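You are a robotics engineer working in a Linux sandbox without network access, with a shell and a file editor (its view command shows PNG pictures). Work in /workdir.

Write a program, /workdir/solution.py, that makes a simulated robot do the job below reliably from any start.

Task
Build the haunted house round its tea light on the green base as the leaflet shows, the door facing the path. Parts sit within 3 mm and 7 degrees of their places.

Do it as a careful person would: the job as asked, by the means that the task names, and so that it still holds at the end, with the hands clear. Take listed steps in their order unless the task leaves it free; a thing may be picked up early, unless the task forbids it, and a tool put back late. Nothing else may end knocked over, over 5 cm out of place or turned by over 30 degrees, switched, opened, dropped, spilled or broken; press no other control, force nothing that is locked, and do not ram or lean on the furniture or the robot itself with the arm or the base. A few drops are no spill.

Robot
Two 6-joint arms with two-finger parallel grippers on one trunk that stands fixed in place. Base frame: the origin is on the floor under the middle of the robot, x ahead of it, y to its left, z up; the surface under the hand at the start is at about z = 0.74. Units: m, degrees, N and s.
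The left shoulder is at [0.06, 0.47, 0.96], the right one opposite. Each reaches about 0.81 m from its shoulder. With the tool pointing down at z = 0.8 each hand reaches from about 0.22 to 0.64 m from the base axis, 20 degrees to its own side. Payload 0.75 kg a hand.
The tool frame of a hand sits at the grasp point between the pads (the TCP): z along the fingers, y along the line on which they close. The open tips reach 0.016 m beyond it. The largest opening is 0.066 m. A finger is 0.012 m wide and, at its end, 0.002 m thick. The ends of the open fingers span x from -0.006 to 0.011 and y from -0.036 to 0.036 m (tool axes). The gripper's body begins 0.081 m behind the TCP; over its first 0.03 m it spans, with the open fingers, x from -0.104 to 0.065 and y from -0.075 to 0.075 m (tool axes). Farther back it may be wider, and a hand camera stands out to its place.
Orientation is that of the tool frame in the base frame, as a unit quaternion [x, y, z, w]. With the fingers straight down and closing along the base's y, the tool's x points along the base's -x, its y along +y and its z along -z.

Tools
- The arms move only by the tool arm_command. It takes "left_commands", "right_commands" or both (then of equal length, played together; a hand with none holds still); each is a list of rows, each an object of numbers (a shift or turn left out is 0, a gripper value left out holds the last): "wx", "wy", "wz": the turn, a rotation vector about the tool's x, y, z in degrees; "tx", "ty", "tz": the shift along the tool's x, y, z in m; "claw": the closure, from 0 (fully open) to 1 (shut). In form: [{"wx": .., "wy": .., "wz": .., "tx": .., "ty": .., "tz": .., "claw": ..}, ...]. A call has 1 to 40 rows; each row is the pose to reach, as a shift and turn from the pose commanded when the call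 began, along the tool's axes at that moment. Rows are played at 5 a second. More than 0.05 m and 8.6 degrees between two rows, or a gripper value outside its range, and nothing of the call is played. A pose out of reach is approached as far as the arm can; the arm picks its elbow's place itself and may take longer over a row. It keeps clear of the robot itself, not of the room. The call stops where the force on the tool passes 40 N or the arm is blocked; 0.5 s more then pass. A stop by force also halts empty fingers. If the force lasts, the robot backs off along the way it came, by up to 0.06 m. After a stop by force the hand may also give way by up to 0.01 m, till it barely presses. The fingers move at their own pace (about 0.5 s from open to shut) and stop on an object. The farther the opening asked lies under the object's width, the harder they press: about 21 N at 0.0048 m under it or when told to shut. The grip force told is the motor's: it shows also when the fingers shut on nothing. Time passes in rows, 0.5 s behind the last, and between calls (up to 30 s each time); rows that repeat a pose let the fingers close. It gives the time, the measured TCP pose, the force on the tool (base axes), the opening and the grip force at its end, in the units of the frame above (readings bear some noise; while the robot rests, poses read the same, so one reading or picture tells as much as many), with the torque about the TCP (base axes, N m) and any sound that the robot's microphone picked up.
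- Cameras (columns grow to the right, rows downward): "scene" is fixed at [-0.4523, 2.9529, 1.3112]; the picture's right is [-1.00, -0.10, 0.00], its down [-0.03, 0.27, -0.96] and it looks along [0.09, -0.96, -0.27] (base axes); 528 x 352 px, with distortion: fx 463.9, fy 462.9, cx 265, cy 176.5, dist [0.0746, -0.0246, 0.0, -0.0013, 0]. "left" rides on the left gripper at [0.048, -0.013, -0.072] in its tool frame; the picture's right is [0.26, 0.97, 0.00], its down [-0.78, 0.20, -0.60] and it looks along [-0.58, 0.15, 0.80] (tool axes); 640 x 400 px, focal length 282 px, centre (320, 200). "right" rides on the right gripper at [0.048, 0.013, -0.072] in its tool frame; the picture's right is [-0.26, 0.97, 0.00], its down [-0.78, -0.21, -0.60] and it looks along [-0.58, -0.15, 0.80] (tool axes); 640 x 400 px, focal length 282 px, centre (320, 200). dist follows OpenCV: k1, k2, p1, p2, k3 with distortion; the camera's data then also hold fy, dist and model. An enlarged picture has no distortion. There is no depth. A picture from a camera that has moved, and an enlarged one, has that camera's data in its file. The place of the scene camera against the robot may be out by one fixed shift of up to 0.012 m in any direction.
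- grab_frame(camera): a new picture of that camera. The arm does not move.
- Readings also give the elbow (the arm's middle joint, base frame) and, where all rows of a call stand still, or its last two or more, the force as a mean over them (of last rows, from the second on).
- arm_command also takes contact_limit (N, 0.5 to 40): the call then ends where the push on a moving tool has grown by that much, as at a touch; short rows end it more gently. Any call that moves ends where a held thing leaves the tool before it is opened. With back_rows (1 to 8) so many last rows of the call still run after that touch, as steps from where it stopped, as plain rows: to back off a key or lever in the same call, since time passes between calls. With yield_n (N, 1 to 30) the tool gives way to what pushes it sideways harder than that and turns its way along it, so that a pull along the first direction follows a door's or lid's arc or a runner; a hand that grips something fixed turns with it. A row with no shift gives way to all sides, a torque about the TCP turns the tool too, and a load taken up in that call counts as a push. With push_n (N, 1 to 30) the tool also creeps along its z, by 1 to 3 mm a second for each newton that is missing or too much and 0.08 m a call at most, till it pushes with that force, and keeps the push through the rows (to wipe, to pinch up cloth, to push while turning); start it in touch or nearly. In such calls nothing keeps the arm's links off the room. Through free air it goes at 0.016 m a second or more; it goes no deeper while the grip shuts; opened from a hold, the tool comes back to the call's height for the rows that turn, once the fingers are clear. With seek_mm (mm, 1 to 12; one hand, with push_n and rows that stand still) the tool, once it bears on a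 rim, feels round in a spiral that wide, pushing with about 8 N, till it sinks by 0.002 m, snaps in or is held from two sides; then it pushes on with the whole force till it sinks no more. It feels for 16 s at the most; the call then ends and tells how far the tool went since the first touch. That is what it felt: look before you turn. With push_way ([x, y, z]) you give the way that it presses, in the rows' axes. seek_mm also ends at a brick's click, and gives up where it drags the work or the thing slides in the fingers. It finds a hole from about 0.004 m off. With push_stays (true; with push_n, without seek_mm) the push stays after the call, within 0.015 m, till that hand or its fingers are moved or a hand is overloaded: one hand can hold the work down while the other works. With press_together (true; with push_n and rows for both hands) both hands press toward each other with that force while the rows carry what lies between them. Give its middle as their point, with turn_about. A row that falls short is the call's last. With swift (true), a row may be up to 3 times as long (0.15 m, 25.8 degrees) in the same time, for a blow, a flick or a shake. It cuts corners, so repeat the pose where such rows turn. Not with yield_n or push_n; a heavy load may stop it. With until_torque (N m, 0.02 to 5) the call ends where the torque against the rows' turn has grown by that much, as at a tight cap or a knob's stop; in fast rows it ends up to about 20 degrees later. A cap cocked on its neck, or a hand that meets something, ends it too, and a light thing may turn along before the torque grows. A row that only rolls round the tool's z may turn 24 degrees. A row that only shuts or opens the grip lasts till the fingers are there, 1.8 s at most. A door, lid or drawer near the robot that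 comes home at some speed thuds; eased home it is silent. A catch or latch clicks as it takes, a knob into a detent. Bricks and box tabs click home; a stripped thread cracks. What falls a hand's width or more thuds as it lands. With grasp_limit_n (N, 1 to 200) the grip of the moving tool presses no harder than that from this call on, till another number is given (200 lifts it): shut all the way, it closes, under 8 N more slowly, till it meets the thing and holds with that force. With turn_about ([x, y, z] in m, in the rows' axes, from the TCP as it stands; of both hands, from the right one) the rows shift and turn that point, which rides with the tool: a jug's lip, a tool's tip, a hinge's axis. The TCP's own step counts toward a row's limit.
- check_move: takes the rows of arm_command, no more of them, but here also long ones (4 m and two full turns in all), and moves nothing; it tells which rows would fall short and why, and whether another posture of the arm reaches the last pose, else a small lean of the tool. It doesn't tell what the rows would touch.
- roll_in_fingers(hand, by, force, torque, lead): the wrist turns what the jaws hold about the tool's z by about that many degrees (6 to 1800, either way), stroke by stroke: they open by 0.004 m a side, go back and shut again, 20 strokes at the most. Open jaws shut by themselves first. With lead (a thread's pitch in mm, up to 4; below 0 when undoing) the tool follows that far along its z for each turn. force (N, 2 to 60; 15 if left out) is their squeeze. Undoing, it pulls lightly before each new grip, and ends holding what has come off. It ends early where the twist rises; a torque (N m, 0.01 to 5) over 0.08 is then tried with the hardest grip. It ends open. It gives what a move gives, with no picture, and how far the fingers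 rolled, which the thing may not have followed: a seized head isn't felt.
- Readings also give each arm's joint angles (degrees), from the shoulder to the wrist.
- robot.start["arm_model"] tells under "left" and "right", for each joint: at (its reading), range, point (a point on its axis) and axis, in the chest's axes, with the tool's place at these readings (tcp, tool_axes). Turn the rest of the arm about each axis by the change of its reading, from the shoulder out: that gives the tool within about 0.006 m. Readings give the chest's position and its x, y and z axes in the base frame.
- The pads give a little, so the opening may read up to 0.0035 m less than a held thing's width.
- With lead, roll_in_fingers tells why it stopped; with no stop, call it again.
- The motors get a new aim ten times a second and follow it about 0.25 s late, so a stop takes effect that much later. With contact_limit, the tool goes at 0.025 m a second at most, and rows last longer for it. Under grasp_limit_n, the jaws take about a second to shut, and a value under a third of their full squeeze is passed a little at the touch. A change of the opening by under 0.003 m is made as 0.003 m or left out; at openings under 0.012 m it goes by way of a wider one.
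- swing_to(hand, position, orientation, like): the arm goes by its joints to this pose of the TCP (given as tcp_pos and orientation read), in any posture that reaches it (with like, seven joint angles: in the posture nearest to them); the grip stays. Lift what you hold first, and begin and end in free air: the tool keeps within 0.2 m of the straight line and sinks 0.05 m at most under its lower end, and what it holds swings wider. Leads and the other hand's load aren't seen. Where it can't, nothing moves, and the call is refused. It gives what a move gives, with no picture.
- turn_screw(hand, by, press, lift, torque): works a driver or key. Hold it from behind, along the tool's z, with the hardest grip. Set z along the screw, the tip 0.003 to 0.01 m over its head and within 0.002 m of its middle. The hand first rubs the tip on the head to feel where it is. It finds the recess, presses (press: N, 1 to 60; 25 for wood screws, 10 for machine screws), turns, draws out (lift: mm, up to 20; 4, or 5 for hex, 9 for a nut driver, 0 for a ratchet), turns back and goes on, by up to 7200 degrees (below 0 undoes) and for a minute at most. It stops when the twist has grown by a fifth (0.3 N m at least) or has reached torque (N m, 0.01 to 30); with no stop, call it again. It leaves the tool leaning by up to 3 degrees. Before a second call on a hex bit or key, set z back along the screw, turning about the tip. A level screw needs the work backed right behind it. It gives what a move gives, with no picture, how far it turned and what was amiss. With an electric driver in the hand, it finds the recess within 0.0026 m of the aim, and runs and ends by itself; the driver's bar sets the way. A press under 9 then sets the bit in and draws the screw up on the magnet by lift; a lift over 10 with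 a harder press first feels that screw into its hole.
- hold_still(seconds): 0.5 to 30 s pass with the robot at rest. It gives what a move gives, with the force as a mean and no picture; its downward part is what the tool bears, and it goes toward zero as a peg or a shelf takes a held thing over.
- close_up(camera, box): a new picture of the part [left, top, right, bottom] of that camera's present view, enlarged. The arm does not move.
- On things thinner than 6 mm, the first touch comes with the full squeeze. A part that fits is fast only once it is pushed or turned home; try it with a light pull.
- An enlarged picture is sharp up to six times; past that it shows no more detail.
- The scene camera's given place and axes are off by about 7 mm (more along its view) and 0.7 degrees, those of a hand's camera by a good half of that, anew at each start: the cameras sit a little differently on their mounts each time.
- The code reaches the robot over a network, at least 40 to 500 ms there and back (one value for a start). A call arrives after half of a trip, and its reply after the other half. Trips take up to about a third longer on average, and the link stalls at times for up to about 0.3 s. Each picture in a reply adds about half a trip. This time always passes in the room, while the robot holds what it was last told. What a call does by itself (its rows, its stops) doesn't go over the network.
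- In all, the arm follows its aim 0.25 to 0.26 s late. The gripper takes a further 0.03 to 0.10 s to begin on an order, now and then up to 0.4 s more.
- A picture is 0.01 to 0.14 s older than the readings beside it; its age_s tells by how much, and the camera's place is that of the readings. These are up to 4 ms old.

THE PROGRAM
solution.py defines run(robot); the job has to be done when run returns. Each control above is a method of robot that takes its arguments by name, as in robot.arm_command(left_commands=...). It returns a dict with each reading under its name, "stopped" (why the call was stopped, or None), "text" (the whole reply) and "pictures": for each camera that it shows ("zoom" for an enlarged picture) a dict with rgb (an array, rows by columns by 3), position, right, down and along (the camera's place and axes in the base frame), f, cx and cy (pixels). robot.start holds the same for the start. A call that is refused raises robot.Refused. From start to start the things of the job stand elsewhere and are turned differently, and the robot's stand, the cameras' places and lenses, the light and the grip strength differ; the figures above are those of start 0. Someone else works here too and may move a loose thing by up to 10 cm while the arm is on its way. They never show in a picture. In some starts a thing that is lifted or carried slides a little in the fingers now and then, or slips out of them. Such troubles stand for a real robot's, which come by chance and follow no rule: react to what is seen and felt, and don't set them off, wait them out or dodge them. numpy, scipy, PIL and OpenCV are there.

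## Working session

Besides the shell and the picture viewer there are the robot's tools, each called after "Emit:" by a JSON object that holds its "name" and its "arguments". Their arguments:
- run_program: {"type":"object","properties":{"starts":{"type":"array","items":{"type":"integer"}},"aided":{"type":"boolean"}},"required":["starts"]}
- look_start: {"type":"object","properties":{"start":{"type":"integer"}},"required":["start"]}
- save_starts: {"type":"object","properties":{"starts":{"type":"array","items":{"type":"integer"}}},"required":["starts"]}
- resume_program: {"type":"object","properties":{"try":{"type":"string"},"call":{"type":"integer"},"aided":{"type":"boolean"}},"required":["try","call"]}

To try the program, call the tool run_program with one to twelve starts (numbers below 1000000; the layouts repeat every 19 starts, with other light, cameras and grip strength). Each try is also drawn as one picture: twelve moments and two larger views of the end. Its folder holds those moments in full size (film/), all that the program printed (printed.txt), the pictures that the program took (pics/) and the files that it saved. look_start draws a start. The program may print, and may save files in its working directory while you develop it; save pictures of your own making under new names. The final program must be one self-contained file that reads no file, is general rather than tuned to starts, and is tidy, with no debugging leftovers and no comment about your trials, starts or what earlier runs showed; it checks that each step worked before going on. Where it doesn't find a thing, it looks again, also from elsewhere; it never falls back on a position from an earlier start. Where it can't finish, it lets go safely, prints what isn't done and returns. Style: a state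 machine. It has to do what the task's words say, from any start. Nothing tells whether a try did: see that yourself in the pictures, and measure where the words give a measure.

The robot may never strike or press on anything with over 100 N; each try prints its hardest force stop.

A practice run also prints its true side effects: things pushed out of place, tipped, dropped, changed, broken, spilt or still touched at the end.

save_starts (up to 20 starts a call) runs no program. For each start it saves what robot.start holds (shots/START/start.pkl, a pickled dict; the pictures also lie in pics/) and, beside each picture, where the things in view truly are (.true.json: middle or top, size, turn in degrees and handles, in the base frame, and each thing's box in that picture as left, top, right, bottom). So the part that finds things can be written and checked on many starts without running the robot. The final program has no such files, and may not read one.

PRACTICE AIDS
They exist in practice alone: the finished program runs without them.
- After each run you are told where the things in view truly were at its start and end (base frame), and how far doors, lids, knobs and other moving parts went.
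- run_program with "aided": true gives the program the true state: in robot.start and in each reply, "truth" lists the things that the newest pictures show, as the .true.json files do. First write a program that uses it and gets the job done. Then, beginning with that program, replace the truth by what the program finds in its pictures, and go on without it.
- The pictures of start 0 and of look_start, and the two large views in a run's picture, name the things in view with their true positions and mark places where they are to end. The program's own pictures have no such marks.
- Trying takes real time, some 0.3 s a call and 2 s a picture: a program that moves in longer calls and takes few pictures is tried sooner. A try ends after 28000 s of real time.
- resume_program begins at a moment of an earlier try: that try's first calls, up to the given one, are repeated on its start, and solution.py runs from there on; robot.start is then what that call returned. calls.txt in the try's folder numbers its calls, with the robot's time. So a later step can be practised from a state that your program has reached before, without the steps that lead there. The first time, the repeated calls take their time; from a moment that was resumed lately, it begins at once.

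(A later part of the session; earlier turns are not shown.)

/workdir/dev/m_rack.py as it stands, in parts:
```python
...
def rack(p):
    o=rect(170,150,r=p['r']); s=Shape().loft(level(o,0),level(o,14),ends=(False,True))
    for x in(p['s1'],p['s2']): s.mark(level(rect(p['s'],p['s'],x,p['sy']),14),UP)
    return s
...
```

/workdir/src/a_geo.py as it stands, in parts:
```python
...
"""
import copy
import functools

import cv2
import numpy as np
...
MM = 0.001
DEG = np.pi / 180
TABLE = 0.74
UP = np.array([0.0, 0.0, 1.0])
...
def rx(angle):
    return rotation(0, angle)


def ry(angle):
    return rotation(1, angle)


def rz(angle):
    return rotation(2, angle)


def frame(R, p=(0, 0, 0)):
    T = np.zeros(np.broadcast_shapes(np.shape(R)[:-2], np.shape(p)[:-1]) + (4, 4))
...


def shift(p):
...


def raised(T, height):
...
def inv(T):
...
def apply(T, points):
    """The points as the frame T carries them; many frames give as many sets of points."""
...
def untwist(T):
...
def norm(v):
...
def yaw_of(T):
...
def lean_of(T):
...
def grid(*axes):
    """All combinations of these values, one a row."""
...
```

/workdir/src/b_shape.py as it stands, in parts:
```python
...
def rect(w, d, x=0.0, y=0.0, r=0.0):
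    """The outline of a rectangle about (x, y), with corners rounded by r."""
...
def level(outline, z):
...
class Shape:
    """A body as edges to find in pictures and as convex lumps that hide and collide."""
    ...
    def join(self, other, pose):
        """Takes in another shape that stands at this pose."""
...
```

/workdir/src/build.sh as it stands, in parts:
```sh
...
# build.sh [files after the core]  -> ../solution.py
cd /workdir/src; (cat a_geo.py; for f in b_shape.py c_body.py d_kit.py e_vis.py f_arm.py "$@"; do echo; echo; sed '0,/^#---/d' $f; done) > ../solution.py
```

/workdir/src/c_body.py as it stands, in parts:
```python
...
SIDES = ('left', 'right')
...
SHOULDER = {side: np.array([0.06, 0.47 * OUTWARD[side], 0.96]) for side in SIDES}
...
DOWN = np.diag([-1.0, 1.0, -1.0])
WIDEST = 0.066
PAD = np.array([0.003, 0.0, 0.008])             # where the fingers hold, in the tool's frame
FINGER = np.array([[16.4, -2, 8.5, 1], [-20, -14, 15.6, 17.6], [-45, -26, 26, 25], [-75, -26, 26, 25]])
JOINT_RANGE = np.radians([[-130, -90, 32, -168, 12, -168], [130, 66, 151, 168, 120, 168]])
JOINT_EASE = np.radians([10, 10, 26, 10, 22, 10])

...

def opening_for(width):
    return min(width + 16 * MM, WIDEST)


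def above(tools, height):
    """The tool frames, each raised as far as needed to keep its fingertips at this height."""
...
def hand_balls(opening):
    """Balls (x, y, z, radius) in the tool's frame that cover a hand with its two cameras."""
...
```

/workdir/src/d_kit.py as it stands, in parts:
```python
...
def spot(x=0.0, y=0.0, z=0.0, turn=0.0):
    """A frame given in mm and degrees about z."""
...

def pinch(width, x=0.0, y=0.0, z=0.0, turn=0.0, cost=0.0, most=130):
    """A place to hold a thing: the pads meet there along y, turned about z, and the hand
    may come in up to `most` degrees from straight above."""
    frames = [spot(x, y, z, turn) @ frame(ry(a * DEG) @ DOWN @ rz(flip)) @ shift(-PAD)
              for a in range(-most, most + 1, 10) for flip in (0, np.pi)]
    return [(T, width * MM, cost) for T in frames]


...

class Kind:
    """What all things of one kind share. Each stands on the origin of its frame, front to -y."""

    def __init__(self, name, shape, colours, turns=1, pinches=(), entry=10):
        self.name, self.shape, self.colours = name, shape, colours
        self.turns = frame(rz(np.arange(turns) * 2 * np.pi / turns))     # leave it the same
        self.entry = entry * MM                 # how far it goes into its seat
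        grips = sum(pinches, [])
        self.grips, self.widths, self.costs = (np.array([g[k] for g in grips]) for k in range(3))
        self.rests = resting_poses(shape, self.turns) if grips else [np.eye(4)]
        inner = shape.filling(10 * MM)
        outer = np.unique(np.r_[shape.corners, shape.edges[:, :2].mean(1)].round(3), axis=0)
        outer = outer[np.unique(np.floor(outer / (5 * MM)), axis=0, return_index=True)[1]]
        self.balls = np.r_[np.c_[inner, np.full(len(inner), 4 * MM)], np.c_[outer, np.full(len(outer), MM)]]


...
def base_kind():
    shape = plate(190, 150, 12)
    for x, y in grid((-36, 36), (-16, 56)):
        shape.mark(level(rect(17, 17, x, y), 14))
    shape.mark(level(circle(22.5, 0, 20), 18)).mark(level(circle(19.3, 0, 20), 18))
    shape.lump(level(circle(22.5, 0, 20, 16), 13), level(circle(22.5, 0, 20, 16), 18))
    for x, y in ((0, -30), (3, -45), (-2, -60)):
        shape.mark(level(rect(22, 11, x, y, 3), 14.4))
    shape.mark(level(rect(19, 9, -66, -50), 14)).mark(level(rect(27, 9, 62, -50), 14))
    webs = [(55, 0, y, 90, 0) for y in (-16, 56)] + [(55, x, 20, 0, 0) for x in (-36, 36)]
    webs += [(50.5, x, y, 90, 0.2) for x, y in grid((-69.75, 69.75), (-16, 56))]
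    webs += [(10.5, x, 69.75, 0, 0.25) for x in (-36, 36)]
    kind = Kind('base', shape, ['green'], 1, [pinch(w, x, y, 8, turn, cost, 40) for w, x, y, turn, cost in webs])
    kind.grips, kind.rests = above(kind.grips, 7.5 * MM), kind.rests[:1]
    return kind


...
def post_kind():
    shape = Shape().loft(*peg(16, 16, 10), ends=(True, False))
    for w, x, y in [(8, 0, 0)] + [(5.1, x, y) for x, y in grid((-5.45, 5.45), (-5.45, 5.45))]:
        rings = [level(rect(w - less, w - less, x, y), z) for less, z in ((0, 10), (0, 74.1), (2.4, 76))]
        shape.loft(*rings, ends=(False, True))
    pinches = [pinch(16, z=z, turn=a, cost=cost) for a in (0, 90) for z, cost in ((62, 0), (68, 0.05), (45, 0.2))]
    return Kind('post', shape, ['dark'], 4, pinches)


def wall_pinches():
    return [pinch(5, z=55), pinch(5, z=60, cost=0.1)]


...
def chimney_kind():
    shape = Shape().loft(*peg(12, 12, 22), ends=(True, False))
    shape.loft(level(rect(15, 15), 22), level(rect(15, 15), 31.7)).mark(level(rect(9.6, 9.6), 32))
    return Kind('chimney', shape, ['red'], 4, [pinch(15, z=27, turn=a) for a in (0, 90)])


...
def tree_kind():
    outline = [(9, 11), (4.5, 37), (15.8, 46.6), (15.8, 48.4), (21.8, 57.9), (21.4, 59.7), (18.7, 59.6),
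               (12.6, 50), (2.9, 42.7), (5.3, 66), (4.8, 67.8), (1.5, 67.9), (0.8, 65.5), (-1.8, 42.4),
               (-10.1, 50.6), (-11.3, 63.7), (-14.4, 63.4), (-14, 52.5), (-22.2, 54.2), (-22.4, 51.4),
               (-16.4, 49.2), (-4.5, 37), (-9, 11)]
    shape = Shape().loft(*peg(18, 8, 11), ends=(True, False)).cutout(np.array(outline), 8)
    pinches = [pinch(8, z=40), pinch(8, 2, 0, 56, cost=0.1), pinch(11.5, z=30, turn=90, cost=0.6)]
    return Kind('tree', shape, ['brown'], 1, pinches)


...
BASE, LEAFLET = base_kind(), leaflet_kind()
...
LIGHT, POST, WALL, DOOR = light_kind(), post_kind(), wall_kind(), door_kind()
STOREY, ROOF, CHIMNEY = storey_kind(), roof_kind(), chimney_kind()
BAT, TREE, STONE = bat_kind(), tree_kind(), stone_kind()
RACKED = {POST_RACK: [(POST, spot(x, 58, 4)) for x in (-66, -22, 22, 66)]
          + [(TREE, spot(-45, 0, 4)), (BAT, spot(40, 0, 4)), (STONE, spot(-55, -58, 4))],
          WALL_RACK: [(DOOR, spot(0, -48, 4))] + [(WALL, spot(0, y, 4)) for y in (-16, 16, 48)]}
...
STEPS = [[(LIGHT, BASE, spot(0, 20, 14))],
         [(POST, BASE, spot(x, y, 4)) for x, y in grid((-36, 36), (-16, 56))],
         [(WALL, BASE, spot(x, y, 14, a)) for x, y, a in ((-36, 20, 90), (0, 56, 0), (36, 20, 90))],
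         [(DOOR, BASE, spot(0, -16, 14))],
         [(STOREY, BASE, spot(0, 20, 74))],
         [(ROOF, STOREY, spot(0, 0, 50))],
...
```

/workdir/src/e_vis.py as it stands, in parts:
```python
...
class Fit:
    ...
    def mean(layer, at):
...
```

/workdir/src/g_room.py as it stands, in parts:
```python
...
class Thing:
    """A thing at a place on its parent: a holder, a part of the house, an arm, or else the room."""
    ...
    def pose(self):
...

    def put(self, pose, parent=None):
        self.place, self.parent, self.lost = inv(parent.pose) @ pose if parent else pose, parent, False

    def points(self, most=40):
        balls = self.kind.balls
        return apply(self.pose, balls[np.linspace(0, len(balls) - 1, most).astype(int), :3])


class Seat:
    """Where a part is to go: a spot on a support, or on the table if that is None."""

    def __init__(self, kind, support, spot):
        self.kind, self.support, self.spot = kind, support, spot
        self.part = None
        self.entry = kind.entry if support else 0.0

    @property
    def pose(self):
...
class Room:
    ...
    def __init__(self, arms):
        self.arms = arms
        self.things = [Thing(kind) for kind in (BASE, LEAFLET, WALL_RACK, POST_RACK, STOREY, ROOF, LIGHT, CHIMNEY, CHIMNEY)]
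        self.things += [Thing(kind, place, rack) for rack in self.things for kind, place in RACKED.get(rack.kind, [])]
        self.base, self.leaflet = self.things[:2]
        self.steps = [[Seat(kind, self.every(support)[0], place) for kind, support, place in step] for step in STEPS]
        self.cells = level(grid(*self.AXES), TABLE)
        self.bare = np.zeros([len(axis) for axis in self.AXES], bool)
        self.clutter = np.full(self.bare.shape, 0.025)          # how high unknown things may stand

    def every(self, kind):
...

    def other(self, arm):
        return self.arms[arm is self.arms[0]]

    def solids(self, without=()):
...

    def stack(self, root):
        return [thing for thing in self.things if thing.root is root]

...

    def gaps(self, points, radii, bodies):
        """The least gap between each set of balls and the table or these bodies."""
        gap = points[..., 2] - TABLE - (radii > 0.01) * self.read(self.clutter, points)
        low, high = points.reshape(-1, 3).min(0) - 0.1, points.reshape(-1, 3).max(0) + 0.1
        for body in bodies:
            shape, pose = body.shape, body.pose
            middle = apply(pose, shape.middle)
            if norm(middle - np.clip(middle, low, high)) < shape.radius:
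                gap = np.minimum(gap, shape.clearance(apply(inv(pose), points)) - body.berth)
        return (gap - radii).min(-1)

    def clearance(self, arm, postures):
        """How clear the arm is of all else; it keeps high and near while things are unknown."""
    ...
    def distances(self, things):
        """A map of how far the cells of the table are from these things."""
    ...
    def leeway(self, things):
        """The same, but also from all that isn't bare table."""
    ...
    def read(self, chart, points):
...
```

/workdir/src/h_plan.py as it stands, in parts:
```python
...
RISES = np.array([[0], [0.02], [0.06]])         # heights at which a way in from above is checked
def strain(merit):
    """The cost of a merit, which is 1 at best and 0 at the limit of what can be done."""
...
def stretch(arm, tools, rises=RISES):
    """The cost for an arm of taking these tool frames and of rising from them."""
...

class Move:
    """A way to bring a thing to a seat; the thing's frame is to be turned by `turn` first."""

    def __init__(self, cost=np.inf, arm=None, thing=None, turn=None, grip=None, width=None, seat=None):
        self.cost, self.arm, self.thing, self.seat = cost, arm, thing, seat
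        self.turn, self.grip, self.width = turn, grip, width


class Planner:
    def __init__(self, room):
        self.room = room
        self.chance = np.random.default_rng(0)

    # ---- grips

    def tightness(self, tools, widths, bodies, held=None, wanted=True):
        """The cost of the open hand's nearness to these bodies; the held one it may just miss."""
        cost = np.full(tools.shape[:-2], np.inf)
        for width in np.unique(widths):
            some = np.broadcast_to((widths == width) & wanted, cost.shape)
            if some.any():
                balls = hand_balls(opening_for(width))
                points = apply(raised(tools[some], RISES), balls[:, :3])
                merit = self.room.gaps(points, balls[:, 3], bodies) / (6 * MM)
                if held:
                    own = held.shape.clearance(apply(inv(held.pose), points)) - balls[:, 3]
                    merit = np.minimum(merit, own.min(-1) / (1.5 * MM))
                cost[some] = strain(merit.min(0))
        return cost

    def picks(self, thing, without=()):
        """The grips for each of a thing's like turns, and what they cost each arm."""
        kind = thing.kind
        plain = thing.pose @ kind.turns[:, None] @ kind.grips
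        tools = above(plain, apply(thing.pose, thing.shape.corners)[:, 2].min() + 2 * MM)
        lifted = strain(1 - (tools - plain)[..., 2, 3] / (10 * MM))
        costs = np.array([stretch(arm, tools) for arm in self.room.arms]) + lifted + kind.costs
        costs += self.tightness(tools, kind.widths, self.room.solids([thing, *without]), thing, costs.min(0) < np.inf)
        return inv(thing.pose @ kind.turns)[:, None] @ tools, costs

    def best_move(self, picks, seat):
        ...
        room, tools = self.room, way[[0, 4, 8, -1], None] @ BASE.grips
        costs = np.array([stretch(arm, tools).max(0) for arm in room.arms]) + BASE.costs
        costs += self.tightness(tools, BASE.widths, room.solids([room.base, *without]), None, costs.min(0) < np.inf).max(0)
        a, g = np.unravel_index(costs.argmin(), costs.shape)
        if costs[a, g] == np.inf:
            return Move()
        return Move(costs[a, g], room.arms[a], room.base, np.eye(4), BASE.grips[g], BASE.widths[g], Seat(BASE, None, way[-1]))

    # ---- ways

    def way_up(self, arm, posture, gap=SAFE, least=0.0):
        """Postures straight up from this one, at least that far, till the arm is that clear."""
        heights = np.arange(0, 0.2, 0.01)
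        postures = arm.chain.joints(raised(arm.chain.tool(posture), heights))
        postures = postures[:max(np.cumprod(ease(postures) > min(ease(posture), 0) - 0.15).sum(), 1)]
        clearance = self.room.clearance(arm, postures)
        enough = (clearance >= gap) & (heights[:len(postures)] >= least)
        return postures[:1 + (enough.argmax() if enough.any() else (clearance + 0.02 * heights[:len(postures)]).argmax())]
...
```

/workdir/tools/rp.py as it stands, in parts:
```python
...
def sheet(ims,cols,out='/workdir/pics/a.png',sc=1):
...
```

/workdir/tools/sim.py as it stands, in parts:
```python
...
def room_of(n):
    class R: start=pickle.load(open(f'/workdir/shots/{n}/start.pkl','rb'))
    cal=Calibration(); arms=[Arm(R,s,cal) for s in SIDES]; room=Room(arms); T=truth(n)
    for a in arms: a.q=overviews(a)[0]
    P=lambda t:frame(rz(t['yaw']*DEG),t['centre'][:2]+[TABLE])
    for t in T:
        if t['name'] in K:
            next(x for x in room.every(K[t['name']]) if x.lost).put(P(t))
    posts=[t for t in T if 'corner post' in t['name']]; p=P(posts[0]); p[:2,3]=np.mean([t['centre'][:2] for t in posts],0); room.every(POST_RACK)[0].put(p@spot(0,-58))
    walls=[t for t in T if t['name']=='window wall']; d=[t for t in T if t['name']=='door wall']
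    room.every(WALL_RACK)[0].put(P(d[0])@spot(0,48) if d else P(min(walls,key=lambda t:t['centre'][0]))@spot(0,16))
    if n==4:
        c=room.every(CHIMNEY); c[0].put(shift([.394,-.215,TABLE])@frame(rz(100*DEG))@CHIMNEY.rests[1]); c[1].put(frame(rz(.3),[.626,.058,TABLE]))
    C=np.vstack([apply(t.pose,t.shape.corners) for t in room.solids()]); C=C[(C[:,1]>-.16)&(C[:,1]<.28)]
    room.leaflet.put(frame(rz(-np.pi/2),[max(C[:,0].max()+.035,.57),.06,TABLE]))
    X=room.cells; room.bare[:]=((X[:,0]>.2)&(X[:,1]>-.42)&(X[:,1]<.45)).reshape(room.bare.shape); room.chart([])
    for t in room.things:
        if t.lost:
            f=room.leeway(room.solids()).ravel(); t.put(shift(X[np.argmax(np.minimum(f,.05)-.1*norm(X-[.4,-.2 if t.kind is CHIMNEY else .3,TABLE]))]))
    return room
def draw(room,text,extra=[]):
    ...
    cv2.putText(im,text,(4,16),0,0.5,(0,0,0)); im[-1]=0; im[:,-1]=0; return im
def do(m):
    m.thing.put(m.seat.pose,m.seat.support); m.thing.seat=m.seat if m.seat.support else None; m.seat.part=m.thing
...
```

View /workdir/pics/a.png

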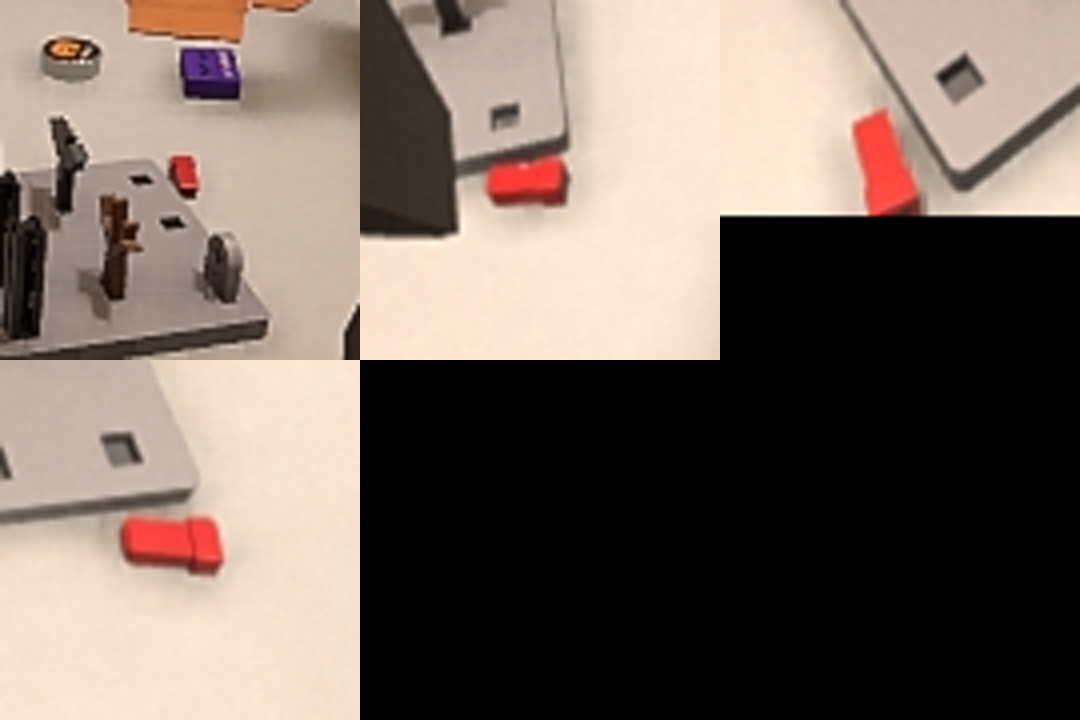

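```bash
cd /workdir/src && python - <<'E'
import re
def sub(f,a,b,n=1):
    s=open(f).read(); assert a in s,(f,a); open(f,'w').write(s.replace(a,b) if n==0 else s.replace(a,b,n))
sub('c_body.py',"[130, 66, 151,","[130, 69.8, 151,")
sub('c_body.py',"np.radians([10, 10, 26,","np.radians([10, 8, 26,")
sub('c_body.py','''def opening_for(width):
    return min(width + 16 * MM, WIDEST)


''','')
sub('d_kit.py','''def pinch(width, x=0.0, y=0.0, z=0.0, turn=0.0, cost=0.0, most=130):
    """A place to hold a thing: the pads meet there along y, turned about z, and the hand
    may come in up to `most` degrees from straight above."""
    frames = [spot(x, y, z, turn) @ frame(ry(a * DEG) @ DOWN @ rz(flip)) @ shift(-PAD)
''','''def pinch(width, x=0.0, y=0.0, z=0.0, turn=0.0, cost=0.0, most=130, roll=0.0):
    """A place to hold a thing: the pads meet there along y, turned about z and rolled about x,
    and the hand may come in up to `most` degrees from straight above."""
    frames = [spot(x, y, z, turn) @ frame(rx(roll * DEG) @ ry(a * DEG) @ DOWN @ rz(flip)) @ shift(-PAD)
''')
sub('d_kit.py','''    webs += [(10.5, x, 69.75, 0, 0.25) for x in (-36, 36)]
    kind = Kind('base', shape, ['green'], 1, [pinch(w, x, y, 8, turn, cost, 40) for w, x, y, turn, cost in webs])
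    kind.grips, kind.rests = above(kind.grips, 7.5 * MM), kind.rests[:1]
''','''    webs += [(10.5, x, 69.75, 0, 0.25) for x in (-36, 36)] + [(20.5, x, -64.75, 0, 0.4) for x in (-66, 62)]
    kind = Kind('base', shape, ['green'], 1, [pinch(w, x, y, 8, turn, cost, 40) for w, x, y, turn, cost in webs])
    kind.grips, kind.rests = above(kind.grips @ shift(-6 * MM * UP), 8.5 * MM), kind.rests[:1]
''')
sub('d_kit.py','''def wall_pinches():
    return [pinch(5, z=55), pinch(5, z=60, cost=0.1)]
''','''def wall_pinches():
    return [pinch(5, z=55), pinch(5, z=60, cost=0.1), pinch(63, z=42, turn=90, cost=1)]
''')
sub('d_kit.py','''    return Kind('chimney', shape, ['red'], 4, [pinch(15, z=27, turn=a) for a in (0, 90)])
''','''    pinches = [pinch(15, z=27), pinch(21, z=27, turn=45, cost=0.5), pinch(32, z=16, cost=0.5, most=40, roll=90)]
    return Kind('chimney', shape, ['red'], 4, pinches)
''')
sub('d_kit.py',"pinches = [pinch(16, z=z, turn=a, cost=cost) for a in (0, 90) for z, cost in ((62, 0), (68, 0.05), (45, 0.2))]","pinches = [pinch(16, z=62), pinch(16, z=68, cost=0.05), pinch(16, z=45, cost=0.2)]")
sub('d_kit.py',"pinches = [pinch(8, z=40), pinch(8, 2, 0, 56, cost=0.1), pinch(11.5, z=30, turn=90, cost=0.6)]","pinches = [pinch(8, z=40), pinch(8, 2, 0, 56, cost=0.1), pinch(8, -14, 0, 54, cost=0.2),\n               pinch(8, 15, 0, 52, cost=0.3), pinch(11.5, z=30, turn=90, cost=0.6)]")
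s=open('d_kit.py').read(); print(s[s.index('class Kind'):s.index('def peg')])
E
```

```text
class Kind:
    """What all things of one kind share. Each stands on the origin of its frame, front to -y."""

    def __init__(self, name, shape, colours, turns=1, pinches=(), entry=10):
        self.name, self.shape, self.colours = name, shape, colours
        self.turns = frame(rz(np.arange(turns) * 2 * np.pi / turns))     # leave it the same
        self.entry = entry * MM                 # how far it goes into its seat
        grips = sum(pinches, [])
        self.grips, self.widths, self.costs = (np.array([g[k] for g in grips]) for k in range(3))
        self.rests = resting_poses(shape, self.turns) if grips else [np.eye(4)]
        inner = shape.filling(10 * MM)
        outer = np.unique(np.r_[shape.corners, shape.edges[:, :2].mean(1)].round(3), axis=0)
        outer = outer[np.unique(np.floor(outer / (5 * MM)), axis=0, return_index=True)[1]]
        self.balls = np.r_[np.c_[inner, np.full(len(inner), 4 * MM)], np.c_[outer, np.full(len(outer), MM)]]
```

```bash
cd /workdir/src && python - <<'E'
def sub(f,a,b,n=1):
    s=open(f).read(); assert a in s,(f,a); open(f,'w').write(s.replace(a,b) if n==0 else s.replace(a,b,n))
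sub('d_kit.py',"pinches = [pinch(16, z=62), pinch(16, z=68, cost=0.05), pinch(16, z=45, cost=0.2)]","pinches = [pinch(16, z=z, turn=a, cost=cost) for a in (0, 90) for z, cost in ((62, 0), (68, 0.05), (45, 0.2))]")
sub('d_kit.py','''    pinches = [pinch(15, z=27), pinch(21, z=27, turn=45, cost=0.5), pinch(32, z=16, cost=0.5, most=40, roll=90)]
    return Kind('chimney', shape, ['red'], 4, pinches)
''','''    pinches = [pinch(w, z=27, turn=a + b, cost=cost) for w, a, cost in ((15, 0, 0), (21, 45, 0.5)) for b in (0, 90)]
    return Kind('chimney', shape, ['red'], 4, pinches + [pinch(32, z=16, cost=0.5, most=40, roll=90)])
''')
sub('g_room.py','''    def put(self, pose, parent=None):''','''    def under(self, other):
        """Whether this is the other thing or bears it."""
        return other is self or isinstance(other.parent, Thing) and self.under(other.parent)

    def put(self, pose, parent=None):''')
s=open('g_room.py').read()
a=s.index('    def stack(self, root):'); b=s.index('    def gaps(')
s=s[:a]+'''    def stack(self, bottom, without=()):
        """A thing and all that it bears, but for the stacks of these others."""
        return [thing for thing in self.things if bottom.under(thing) and not thing.lost or thing is bottom
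                if not any(other is not bottom and bottom.under(other) and other.under(thing) for other in without)]

    def whole(self, bottom, without=()):
        """The shape and the colours of such a stack."""
        shape, stack = Shape(), self.stack(bottom, without)
        for thing in stack:
            local = np.eye(4)
            step = thing
            while step is not bottom:
                local, step = step.place @ local, step.parent
            shape.join(thing.shape, local)
        return shape, sorted({colour for thing in stack for colour in thing.kind.colours})

'''+s[b:]
s=s.replace('''    def __init__(self, kind, support, spot):
        self.kind, self.support, self.spot = kind, support, spot
        self.part = None
        self.entry = kind.entry if support else 0.0
''','''    def __init__(self, kind, support, spot, entry=0.0):
        self.kind, self.support, self.spot, self.entry = kind, support, spot, entry
''')
s=s.replace('''        self.things += [Thing(kind, place, rack) for rack in self.things for kind, place in RACKED.get(rack.kind, [])]
        self.base, self.leaflet = self.things[:2]
        self.steps = [[Seat(kind, self.every(support)[0], place) for kind, support, place in step] for step in STEPS]
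''','''        self.base, self.leaflet = self.things[:2]
        self.slots = [Seat(kind, rack, place, 10 * MM) for rack in self.things for kind, place in RACKED.get(rack.kind, [])]
        self.things += [Thing(slot.kind).settle(slot) for slot in self.slots]
        self.steps = [[Seat(kind, self.every(support)[0], place, kind.entry) for kind, support, place in step]
                      for step in STEPS]
''')
s=s.replace('''    def put(self, pose, parent=None):
        self.place, self.parent, self.lost = inv(parent.pose) @ pose if parent else pose, parent, False
''','''    def put(self, pose, parent=None):
        self.place, self.parent, self.seat, self.lost = inv(parent.pose) @ pose if parent else pose, parent, None, False

    def settle(self, seat):
        self.place, self.parent, self.seat, self.lost = seat.spot, seat.support, seat, False
        return self

    def lose(self):
        self.put(self.pose)
        self.lost = True
''')
s=s.replace('''    def other(self, arm):''','''    def empty(self, seats):
        return [seat for seat in seats if all(thing.seat is not seat for thing in self.things)]

    def steps_left(self):
        return [self.empty(step) for step in self.steps if self.empty(step)]

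    def spare(self, kind):
        """The things of this kind that aren't yet part of the house."""
        return [thing for thing in self.every(kind) if not any(thing.seat in step for step in self.steps)]

    @contextlib.contextmanager
    def supposing(self):
        """Whatever is done to the things within is forgotten afterwards."""
        states = [dict(vars(thing)) for thing in self.things]
        yield
        for thing, state in zip(self.things, states):
            vars(thing).update(state)

    def other(self, arm):''')
open('g_room.py','w').write(s)
sub('a_geo.py','import copy\n','import contextlib\nimport copy\n')

s=open('h_plan.py').read()
a=s.index('class Move:'); b=s.index('    # ---- ways\n')
s=s[:a]+'''class Move:
    """A way to bring a thing to a seat; the thing's frame is to be turned by `turn` first."""

    def __init__(self, cost=np.inf, arm=None, thing=None, seat=None, turn=None, grip=None, width=0.0, slack=0.0):
        self.cost, self.arm, self.thing, self.seat = cost, arm, thing, seat
        self.turn, self.grip, self.width, self.opening = turn, grip, width, min(width + slack, WIDEST)

    def __bool__(self):
        return bool(self.cost < np.inf)

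    def __lt__(self, other):
        return self.cost < other.cost


class Planner:
    LOOSE, TIGHT = 11 * MM, 5 * MM              # how much wider than a thing the fingers open

    def __init__(self, room):
        self.room = room
        self.chance = np.random.default_rng(0)

    # ---- grips

    def tightness(self, tools, openings, bodies, held=None, wanted=True):
        """The cost of the open hand's nearness to these bodies; the held one it may just miss."""
        cost = np.full(tools.shape[:-2], np.inf)
        for opening in np.unique(openings):
            some = np.broadcast_to((openings == opening) & wanted, cost.shape)
            if some.any():
                balls = hand_balls(min(opening, WIDEST))
                points = apply(raised(tools[some], RISES), balls[:, :3])
                merit = self.room.gaps(points, balls[:, 3], bodies) / (6 * MM)
                if held:
                    own = held.shape.clearance(apply(inv(held.pose), points)) - balls[:, 3]
                    merit = np.minimum(merit, own.min(-1) / (1.5 * MM))
                cost[some] = strain(merit.min(0))
        return cost

    def picks(self, thing, slack, without=()):
        """The grips for each of a thing's like turns, and what they cost each arm."""
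        kind, bodies = thing.kind, self.room.solids([thing, *without])
        plain = thing.pose @ kind.turns[:, None] @ kind.grips
        tools = above(plain, apply(thing.pose, thing.shape.corners)[:, 2].min() + 2 * MM)
        lifted = strain(1 - (tools - plain)[..., 2, 3] / (10 * MM))
        costs = np.array([stretch(arm, tools) for arm in self.room.arms]) + lifted + kind.costs
        costs += self.tightness(tools, kind.widths + slack, bodies, thing, costs.min(0) < np.inf)
        return thing, slack, inv(thing.pose @ kind.turns)[:, None] @ tools, costs + 0.4 * (slack < self.LOOSE)

    def best_move(self, picks, seat):
        """The best way to fill the seat by one of these picks."""
        kind, best = seat.kind, Move()
        tools = above(seat.pose @ kind.grips, TABLE + 2 * MM)
        reach = np.array([stretch(arm, tools, np.r_[RISES, [[seat.entry + 0.04]]]) for arm in self.room.arms])
        for thing, slack, grips, costs in picks:
            costs = costs + reach[:, None]
            costs += self.tightness(tools, kind.widths + slack, self.room.solids([thing]), Thing(kind, seat.pose),
                                    costs.min((0, 1)) < best.cost)
            a, k, g = np.unravel_index(costs.argmin(), costs.shape)
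            best = min(best, Move(costs[a, k, g], self.room.arms[a], thing, seat, kind.turns[k], grips[k, g],
                                  kind.widths[g], slack))
        return best

    def direct_moves(self, seats, things=None):
        """The best move for each of these seats."""
        moves = [Move()] * len(seats)
        for slack in (self.LOOSE, self.TIGHT):
            for kind in dict.fromkeys(seat.kind for seat, move in zip(seats, moves) if move.cost > 0.7):
                picks = [self.picks(thing, slack) for thing in things or self.room.spare(kind)]
                moves = [min(move, self.best_move(picks, seat)) if seat.kind is kind else move
                         for seat, move in zip(seats, moves)]
        return moves

    def next_move(self, seats):
        """The move for that one of the seats which is hardest to fill."""
        return max(filter(None, self.direct_moves(seats)), default=Move())

    def clearings(self, thing, kept_free=()):
        """Points of bare table that have room for a thing, well away from these others."""
        room, cells, found = self.room, self.room.cells, []
        free = np.minimum(room.leeway(room.solids([thing])), room.distances(kept_free) - 0.02).ravel() - thing.shape.radius
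        for side in SIDES:
            awkward = np.abs(norm(cells[:, :2] - SHOULDER[side][:2]) - 0.42)
            score = 4 * np.minimum(free, 0.04) - np.maximum(awkward, 0.05) - 0.15 * norm(cells - thing.pose[:3, 3])
            score[free < 0.01] = -np.inf
            for _ in range(2):
                if score.max() > -np.inf:
                    found.append(cells[score.argmax()])
                    score[norm(cells - found[-1]) < 0.08] = -np.inf
        return found

    def move_aside(self, thing, kept_free):
        """The move that sets a thing down out of the way of these others."""
        yaws = yaw_of(thing.pose) + np.radians([0, -30, 30])
        seats = [Seat(thing.kind, None, frame(rz(yaw), at)) for at in self.clearings(thing, kept_free) for yaw in yaws]
        return min(self.direct_moves(seats, [thing]), default=Move())

    def detour(self, seats):
        """The move that sets a part down, on the table or in its holder, so that it can be taken anew."""
        room, best = self.room, Move()
        for thing in dict.fromkeys(thing for seat in seats for thing in room.spare(seat.kind)):
            kind = thing.kind
            rests = kind.rests[any(slot.kind is kind for slot in room.slots):]
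            stops = [slot for slot in room.empty(room.slots) if slot.kind is kind]
            stops += [Seat(kind, None, frame(rz(yaw), at) @ rest) for at in self.clearings(thing)
                      for rest in rests for yaw in np.radians(np.arange(0, 360, 45))]
            moves = sorted(filter(None, self.direct_moves(stops, [thing])))
            for move in moves[::len(moves) // 16 + 1]:
                with room.supposing():
                    thing.settle(move.seat)
                    onward = min(self.direct_moves([seat for seat in seats if seat.kind is kind], [thing]))
                move.cost += min(onward.cost, 4 + lean_of(move.seat.pose))
                best = min(best, move)
        return best

    # ---- the building site

    def building_costs(self, sites):
        """About how hard it would be to finish the house with the base at each of these sites."""
        room, total = self.room, np.zeros(len(sites))
        house, frames = [room.base], {BASE: np.eye(4)}
        for step in room.steps:
            taken, built = [thing for thing in room.things if thing.kind in frames], list(house)
            for seat in step:
                frames[seat.kind] = frames[seat.support.kind] @ seat.spot
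                house.append(Thing(seat.kind, room.base.pose @ frames[seat.kind]))
            picks = {kind: [self.picks(thing, self.LOOSE, taken)[3].min(1) for thing in room.spare(kind)]
                     for kind in {seat.kind for seat in step}}
            for seat in room.empty(step):
                kind, place = seat.kind, frames[seat.support.kind] @ seat.spot
                part = Thing(kind, room.base.pose @ place)
                costs = np.array(picks[kind]) + self.tightness(part.pose @ kind.grips, kind.widths + self.LOOSE, built, part)
                best = np.full((len(costs), len(sites)), 3.0)
                for a, arm in enumerate(room.arms):
                    some = costs[:, a].min(0) < 2
                    reach = stretch(arm, sites[:, None] @ (place @ kind.grips[some]), RISES[::2])
                    best = np.minimum(best, (costs[:, a][:, None, some] + reach).min(-1, initial=3))
                total += (best ** 1.5).mean(0)
        return total

    def slides(self):
        """Ways to slide the base, the most promising first: the effort, its poses, and what lies in the way."""
        room, here = self.room, self.room.base.pose
        now = np.r_[here[:2, 3], yaw_of(here)]
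        goals = grid(np.arange(0.28, 0.58, 0.02), np.arange(-0.1, 0.2, 0.02), now[2] + np.radians(np.arange(-120, 121, 15)))
        ways = np.linspace(now, np.r_[[now], goals], 12, axis=1)
        ways = frame(rz(ways[..., 2]), ways * [1, 1, 0] + TABLE * UP)
        corners = level(rect(186, 146), 0) * MM
        rim = np.concatenate([np.linspace(a, b, 14, False) for a, b in zip(corners, np.roll(corners, 1, 0))])

        def gaps(chart):
            gap = room.read(chart, apply(ways, rim)).min(-1)
            return gap[:, -1], gap.min(1) >= np.minimum(0.014, gap[:, 0] - 2 * MM)

        others = [thing for thing in room.solids([room.base]) if thing.parent is None]
        loose = [thing for thing in others if len(thing.kind.grips)]
        gap, free = gaps(room.leeway([thing for thing in others if thing not in loose]))
        ways, gap = ways[free], gap[free]
        blocked = np.array([~gaps(room.distances([thing]))[1] for thing in loose]).reshape(len(loose), len(ways))
        moved = untwist(inv(ways[:, 0]) @ ways[:, -1])
        effort = 2 * norm(moved[:, :3]) + 0.12 * norm(moved[:, 3:])
        effort += 0.3 * (effort > MM) + 0.3 * blocked.sum(0) + 0.3 * strain(gap / 0.035 + 0.01)
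        cost = effort + self.building_costs(ways[:, -1])
        while cost.min() < np.inf:
            k = cost.argmin()
            yield effort[k], ways[k], [thing for thing, row in zip(loose, blocked) if row[k]]
            apart = untwist(inv(ways[k, -1]) @ ways[:, -1])
            cost[(norm(apart[:, :3]) < 0.035) & (norm(apart[:, 3:]) < 20 * DEG)] = np.inf

    def slide_move(self, way):
        """The best hold on the base for sliding it through these poses."""
        room, tools = self.room, way[[0, 4, 8, -1], None] @ BASE.grips
        costs = np.array([stretch(arm, tools).max(0) for arm in room.arms]) + BASE.costs
        house = [thing for thing in room.stack(room.base) if thing is not room.base]
        for bodies, some in ((room.solids([room.base, *house]), tools), (house, tools[:1])):
            costs += self.tightness(some, BASE.widths + self.TIGHT, bodies, None, costs.min(0) < np.inf).max(0)
        a, g = np.unravel_index(costs.argmin(), costs.shape)
        move = Move(costs[a, g], room.arms[a], room.base, Seat(BASE, None, way[-1]), np.eye(4), BASE.grips[g],
                    BASE.widths[g], self.TIGHT)
        move.way = way
        return move

    def rehearse(self, way, blockers):
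        """The moves that clear this way and slide the base along it, and the cost of all from there on."""
        room, moves, cost = self.room, [], 0.0
        with room.supposing():
            for thing in blockers + [room.base] * (not np.allclose(way[0], way[-1])):
                moves.append(self.slide_move(way) if thing is room.base else
                             self.move_aside(thing, [Thing(BASE, pose) for pose in way]))
                if moves[-1]:
                    thing.settle(moves[-1].seat)
            while all(moves) and room.steps_left():
                seats = room.steps_left()[0]
                move = self.next_move(seats)
                cost += min(move.cost, 3) ** 1.5
                (move.thing if move else room.spare(seats[0].kind)[0]).settle(move.seat if move else seats[0])
        return moves, cost + sum(move.cost for move in moves)

    def arrangement(self):
        """The moves that bring the base to the best site for building."""
        best, rehearsed = (np.inf, []), 0
        for effort, way, blockers in itertools.islice(self.slides(), 60):
            moves, cost = self.rehearse(way, blockers)
            best = min(best, (effort + cost, moves), key=lambda pair: pair[0])
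            rehearsed += cost < np.inf
            if rehearsed >= np.clip(best[0] - 1.5, 1, 6):
                break
        return best[1]

'''+s[b:]
open('h_plan.py','w').write(s)
sub('a_geo.py','import functools\n','import functools\nimport itertools\n')
s=open('../tools/sim.py').read()
a=s.index('def do(m):')
s=s[:a]+'''def do(m): m.thing.settle(m.seat)
def tilt(T): return lean_of(T@frame(DOWN))/DEG
if __name__=='__main__':
  ims=[]
  for n in map(int,sys.argv[2:]):
    room=room_of(n); pl=Planner(room); t0=time.time(); old=[]; line=''
    for m in pl.arrangement():
        old.append(Thing(m.thing.kind,m.thing.pose)); do(m); line+=f' {m.thing.kind.name} {m.arm.side[0]} {m.cost:.2f} t{tilt(m.grip):.0f} w{m.width*1000:.0f}'
    ims.append(draw(room,str(n),old)); line+=f' ({time.time()-t0:.0f}s)'; k=0
    while room.steps_left() and k<22:
        k+=1; seats=room.steps_left()[0]; m=pl.next_move(seats)
        if not m: m=pl.detour(seats); line+=' DETOUR'
        if not m: line+=' FAIL '+seats[0].kind.name; room.spare(seats[0].kind)[0].settle(seats[0]); continue
        line+=f' {m.thing.kind.name[:2]}{m.arm.side[0].upper()}{tilt(m.grip):.0f}'+(f'[{m.cost:.1f}]' if m.cost>.4 else '')+('t' if m.opening-m.width<.006 else ''); do(m)
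    print(n,line,f'{time.time()-t0:.0f}s',flush=True)
  sheet(ims,5,out=f'/workdir/pics/{sys.argv[1]}.png')
'''
s=s.replace("shift([.394,-.215,TABLE])","shift([.399,-.2195,TABLE])")
open('../tools/sim.py','w').write(s)
E
cd ../tools; export OMP_NUM_THREADS=1 OPENBLAS_NUM_THREADS=1; (timeout 560 python sim.py a 2 7 8 1 0 > /tmp/s1.txt 2>&1 & timeout 560 python sim.py b 10 17 4 16 11 > /tmp/s2.txt 2>&1; wait); cat /tmp/s1.txt /tmp/s2.txt
```

```text
2  base l 0.00 t0 w55 (29s) teL30[0.6] poR30 poR20 poR10 poR40 wiL10 wiL10 wiL20 doL20 upL0 roL0 chL10 chR30 baR60[0.4] trR10[1.2] grR30 38s
7  base l 0.00 t0 w55 (28s) teL10[0.5] poR40 poR40 poR30 poR30 wiL0 wiL0 wiL10 doL20 upL0 roL0 chL30 chR40 baR40 trL50[1.1] grR20 35s
8  base l 0.00 t0 w55 (29s) teL0 poL30 poR30 poR20 poR10 wiL10 wiL0 wiL0 doL20 upL0 roL0 chR40 chR30 baR40 trL20[0.5] grR30 39s
1  base l 0.00 t10 w55 (18s) teL0 poR30 poR20 poR10 poR10 wiL10 wiL0 wiL0 doL0 upL10 roL0 chR30 chR60[1.0] baR30 trL50[0.5] grR30 28s
0  tea light l 0.00 t0 w37 base l 0.06 t30 w55 (29s) teL0 poR10 poR10 poR0 poR0 wiL10 wiL0 wiL0 doL20 upL10 roL10 chR10 chR30 baR20 grR20 trR20 42s
10  base l 0.00 t0 w55 (23s) teL0 poR40 poR30 poR30 poR50 wiL10 wiL0 wiL0 doL0 upL0 roL20 chR40 chR20 baR40[0.5] trL60[0.9] grR30 30s
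17  tea light r 0.00 t0 w37 base r 0.28 t20 w10 (41s) teR0 poR20 poR10 poR10 poR0 wiL30 wiL10 wiL0 doL0 upL20 roL10 chR20 chR50[0.5] baR20 trR0 grR20 52s
4  tea light l 0.00 t0 w37 base l 0.00 t0 w55 (74s) teL0 poL30 poR30 poR10 poR10 wiL0 wiL0 wiL0 doL0 upL20 roL10 chL40[0.7] DETOUR FAIL chimney baR30 trL30 grR20 86s
16  base l 0.00 t0 w55 (34s) teL0 poL30 poR40 poR30 poR20 wiL0 wiL0 wiL10 doL20 upL10 roL0 chR50 chL40[1.3] baR50 grR30 trL20 47s
11  (28s) teL0 poL30 poR30 poR20 poR10 wiL20 wiL10 wiL20 doL20 upL10 roL30 chR40 chR30 baR30[0.7] grR30 trL30 45s
```

```bash
cd /workdir/src && python - <<'E'
def sub(f,a,b,n=1):
    s=open(f).read(); assert a in s,(f,a); open(f,'w').write(s.replace(a,b) if n==0 else s.replace(a,b,n))
sub('d_kit.py','''    return Kind('chimney', shape, ['red'], 4, pinches + [pinch(32, z=16, cost=0.5, most=40, roll=90)])
''','''    pinches += [pinch(32, z=16, turn=a, cost=0.5, most=30, roll=90) for a in range(0, 360, 90)]
    return Kind('chimney', shape, ['red'], 4, pinches)
''')
E
cd ../tools; export OMP_NUM_THREADS=1 OPENBLAS_NUM_THREADS=1; (timeout 560 python sim.py a 4 3 5 6 > /tmp/s1.txt 2>&1 & timeout 560 python sim.py b 9 12 13 14 15 18 > /tmp/s2.txt 2>&1; wait); cat /tmp/s1.txt /tmp/s2.txt; python - <<'E'
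from rp import *
from d_kit import *
for k in (LIGHT,POST,WALL,DOOR,STOREY,ROOF,CHIMNEY,BAT,TREE,STONE): print(k.name,[int(lean_of(r)/DEG) for r in k.rests],len(k.grips),len(k.balls))
E
```

```text
4  tea light l 0.00 t0 w37 base l 0.00 t0 w55 (95s) teL0 poL30 poR30 poR10 poR10 wiL0 wiL0 wiL0 doL0 upL20 roL10 chL40[0.7] DETOUR chR90[3.7] chR70[1.3] baR30 trL30 grR20 113s
3  base l 0.00 t0 w55 (19s) teL0 poR30 poR20 poR10 poR0 wiL20 wiL0 wiL0 doL10 upL0 roL0 chR30 chR20 baR30 trL50 grR20 27s
5  base r 0.00 t0 w55 (13s) teL20[0.6] poR10 poR0 poR0 poR0 wiL20 wiL10 wiL0 doL30 upL20 roL20 chR10 chR20 baR20 grR20 trR20 21s
6  base l 0.00 t0 w55 (18s) teL0 poR30 poR10 poR10 poR0 wiL0 wiL0 wiL0 doL10 upL20 roL0 chR30 chR20 baR30 grR30 trR20 27s
9  base l 0.00 t0 w55 (30s) teL0 poR30 poR10 poR10 poR0 wiL0 wiL0 wiL0 doL0 upL0 roL0 chL10 chR30 baR30 grR30[0.5] trR20 47s
12  base l 0.00 t10 w55 (29s) teL0 poR10 poR0 poR0 poR0 wiL10 wiL0 wiL0 doL30 upL10 roL20 chR10 chR0 baR10 grR20 trR20 46s
13  base l 0.00 t0 w55 (23s) teL0 poL40 poR40 poR30 poR20 wiL0 wiL10 wiL10 doL20 upL0 roL0 chL30 chR40 baR50 grR30 trL30 32s
14  roof l 0.00 t0 w20 chimney l 0.00 t0 w15 chimney l 0.01 t10 w15 base l 0.24 t30 w50 (30s) teL20[0.5] poL40 poR30 poR20 poR10 wiL0 wiL0 wiL0 doL0 upL20 roL0 chL0 chL0 baR30 grL20 trR20 41s
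15  base l 0.00 t0 w55 (18s) teL0 poR20 poR10 poR0 poR0 wiL10 wiL0 wiL0 doL0 upL10 roL0 chR20 chR10 baR30 trL20[0.7] grR40 28s
18  base l 0.00 t0 w55 (26s) teL30[0.7] poR20 poR10 poR10 poR0 wiL10 wiL0 wiL0 doL20 upL0 roL10 chR20 chR40 baR30 grR30 trR20 35s
tea light [0, 131] 156 119
post [0, 90, 180] 324 108
window wall [0, 90] 162 103
door wall [0, 90] 162 84
upper storey [0, 122, 115, 180] 108 356
roof [0, 123, 90, 180] 108 168
chimney [0, 85, 180] 272 55
bat [0, 71, 71, 90, 90, 180] 108 98
tree [0, 76, 74, 153, 90, 90] 270 78
gravestone [0, 90, 90, 90, 90] 162 59
```

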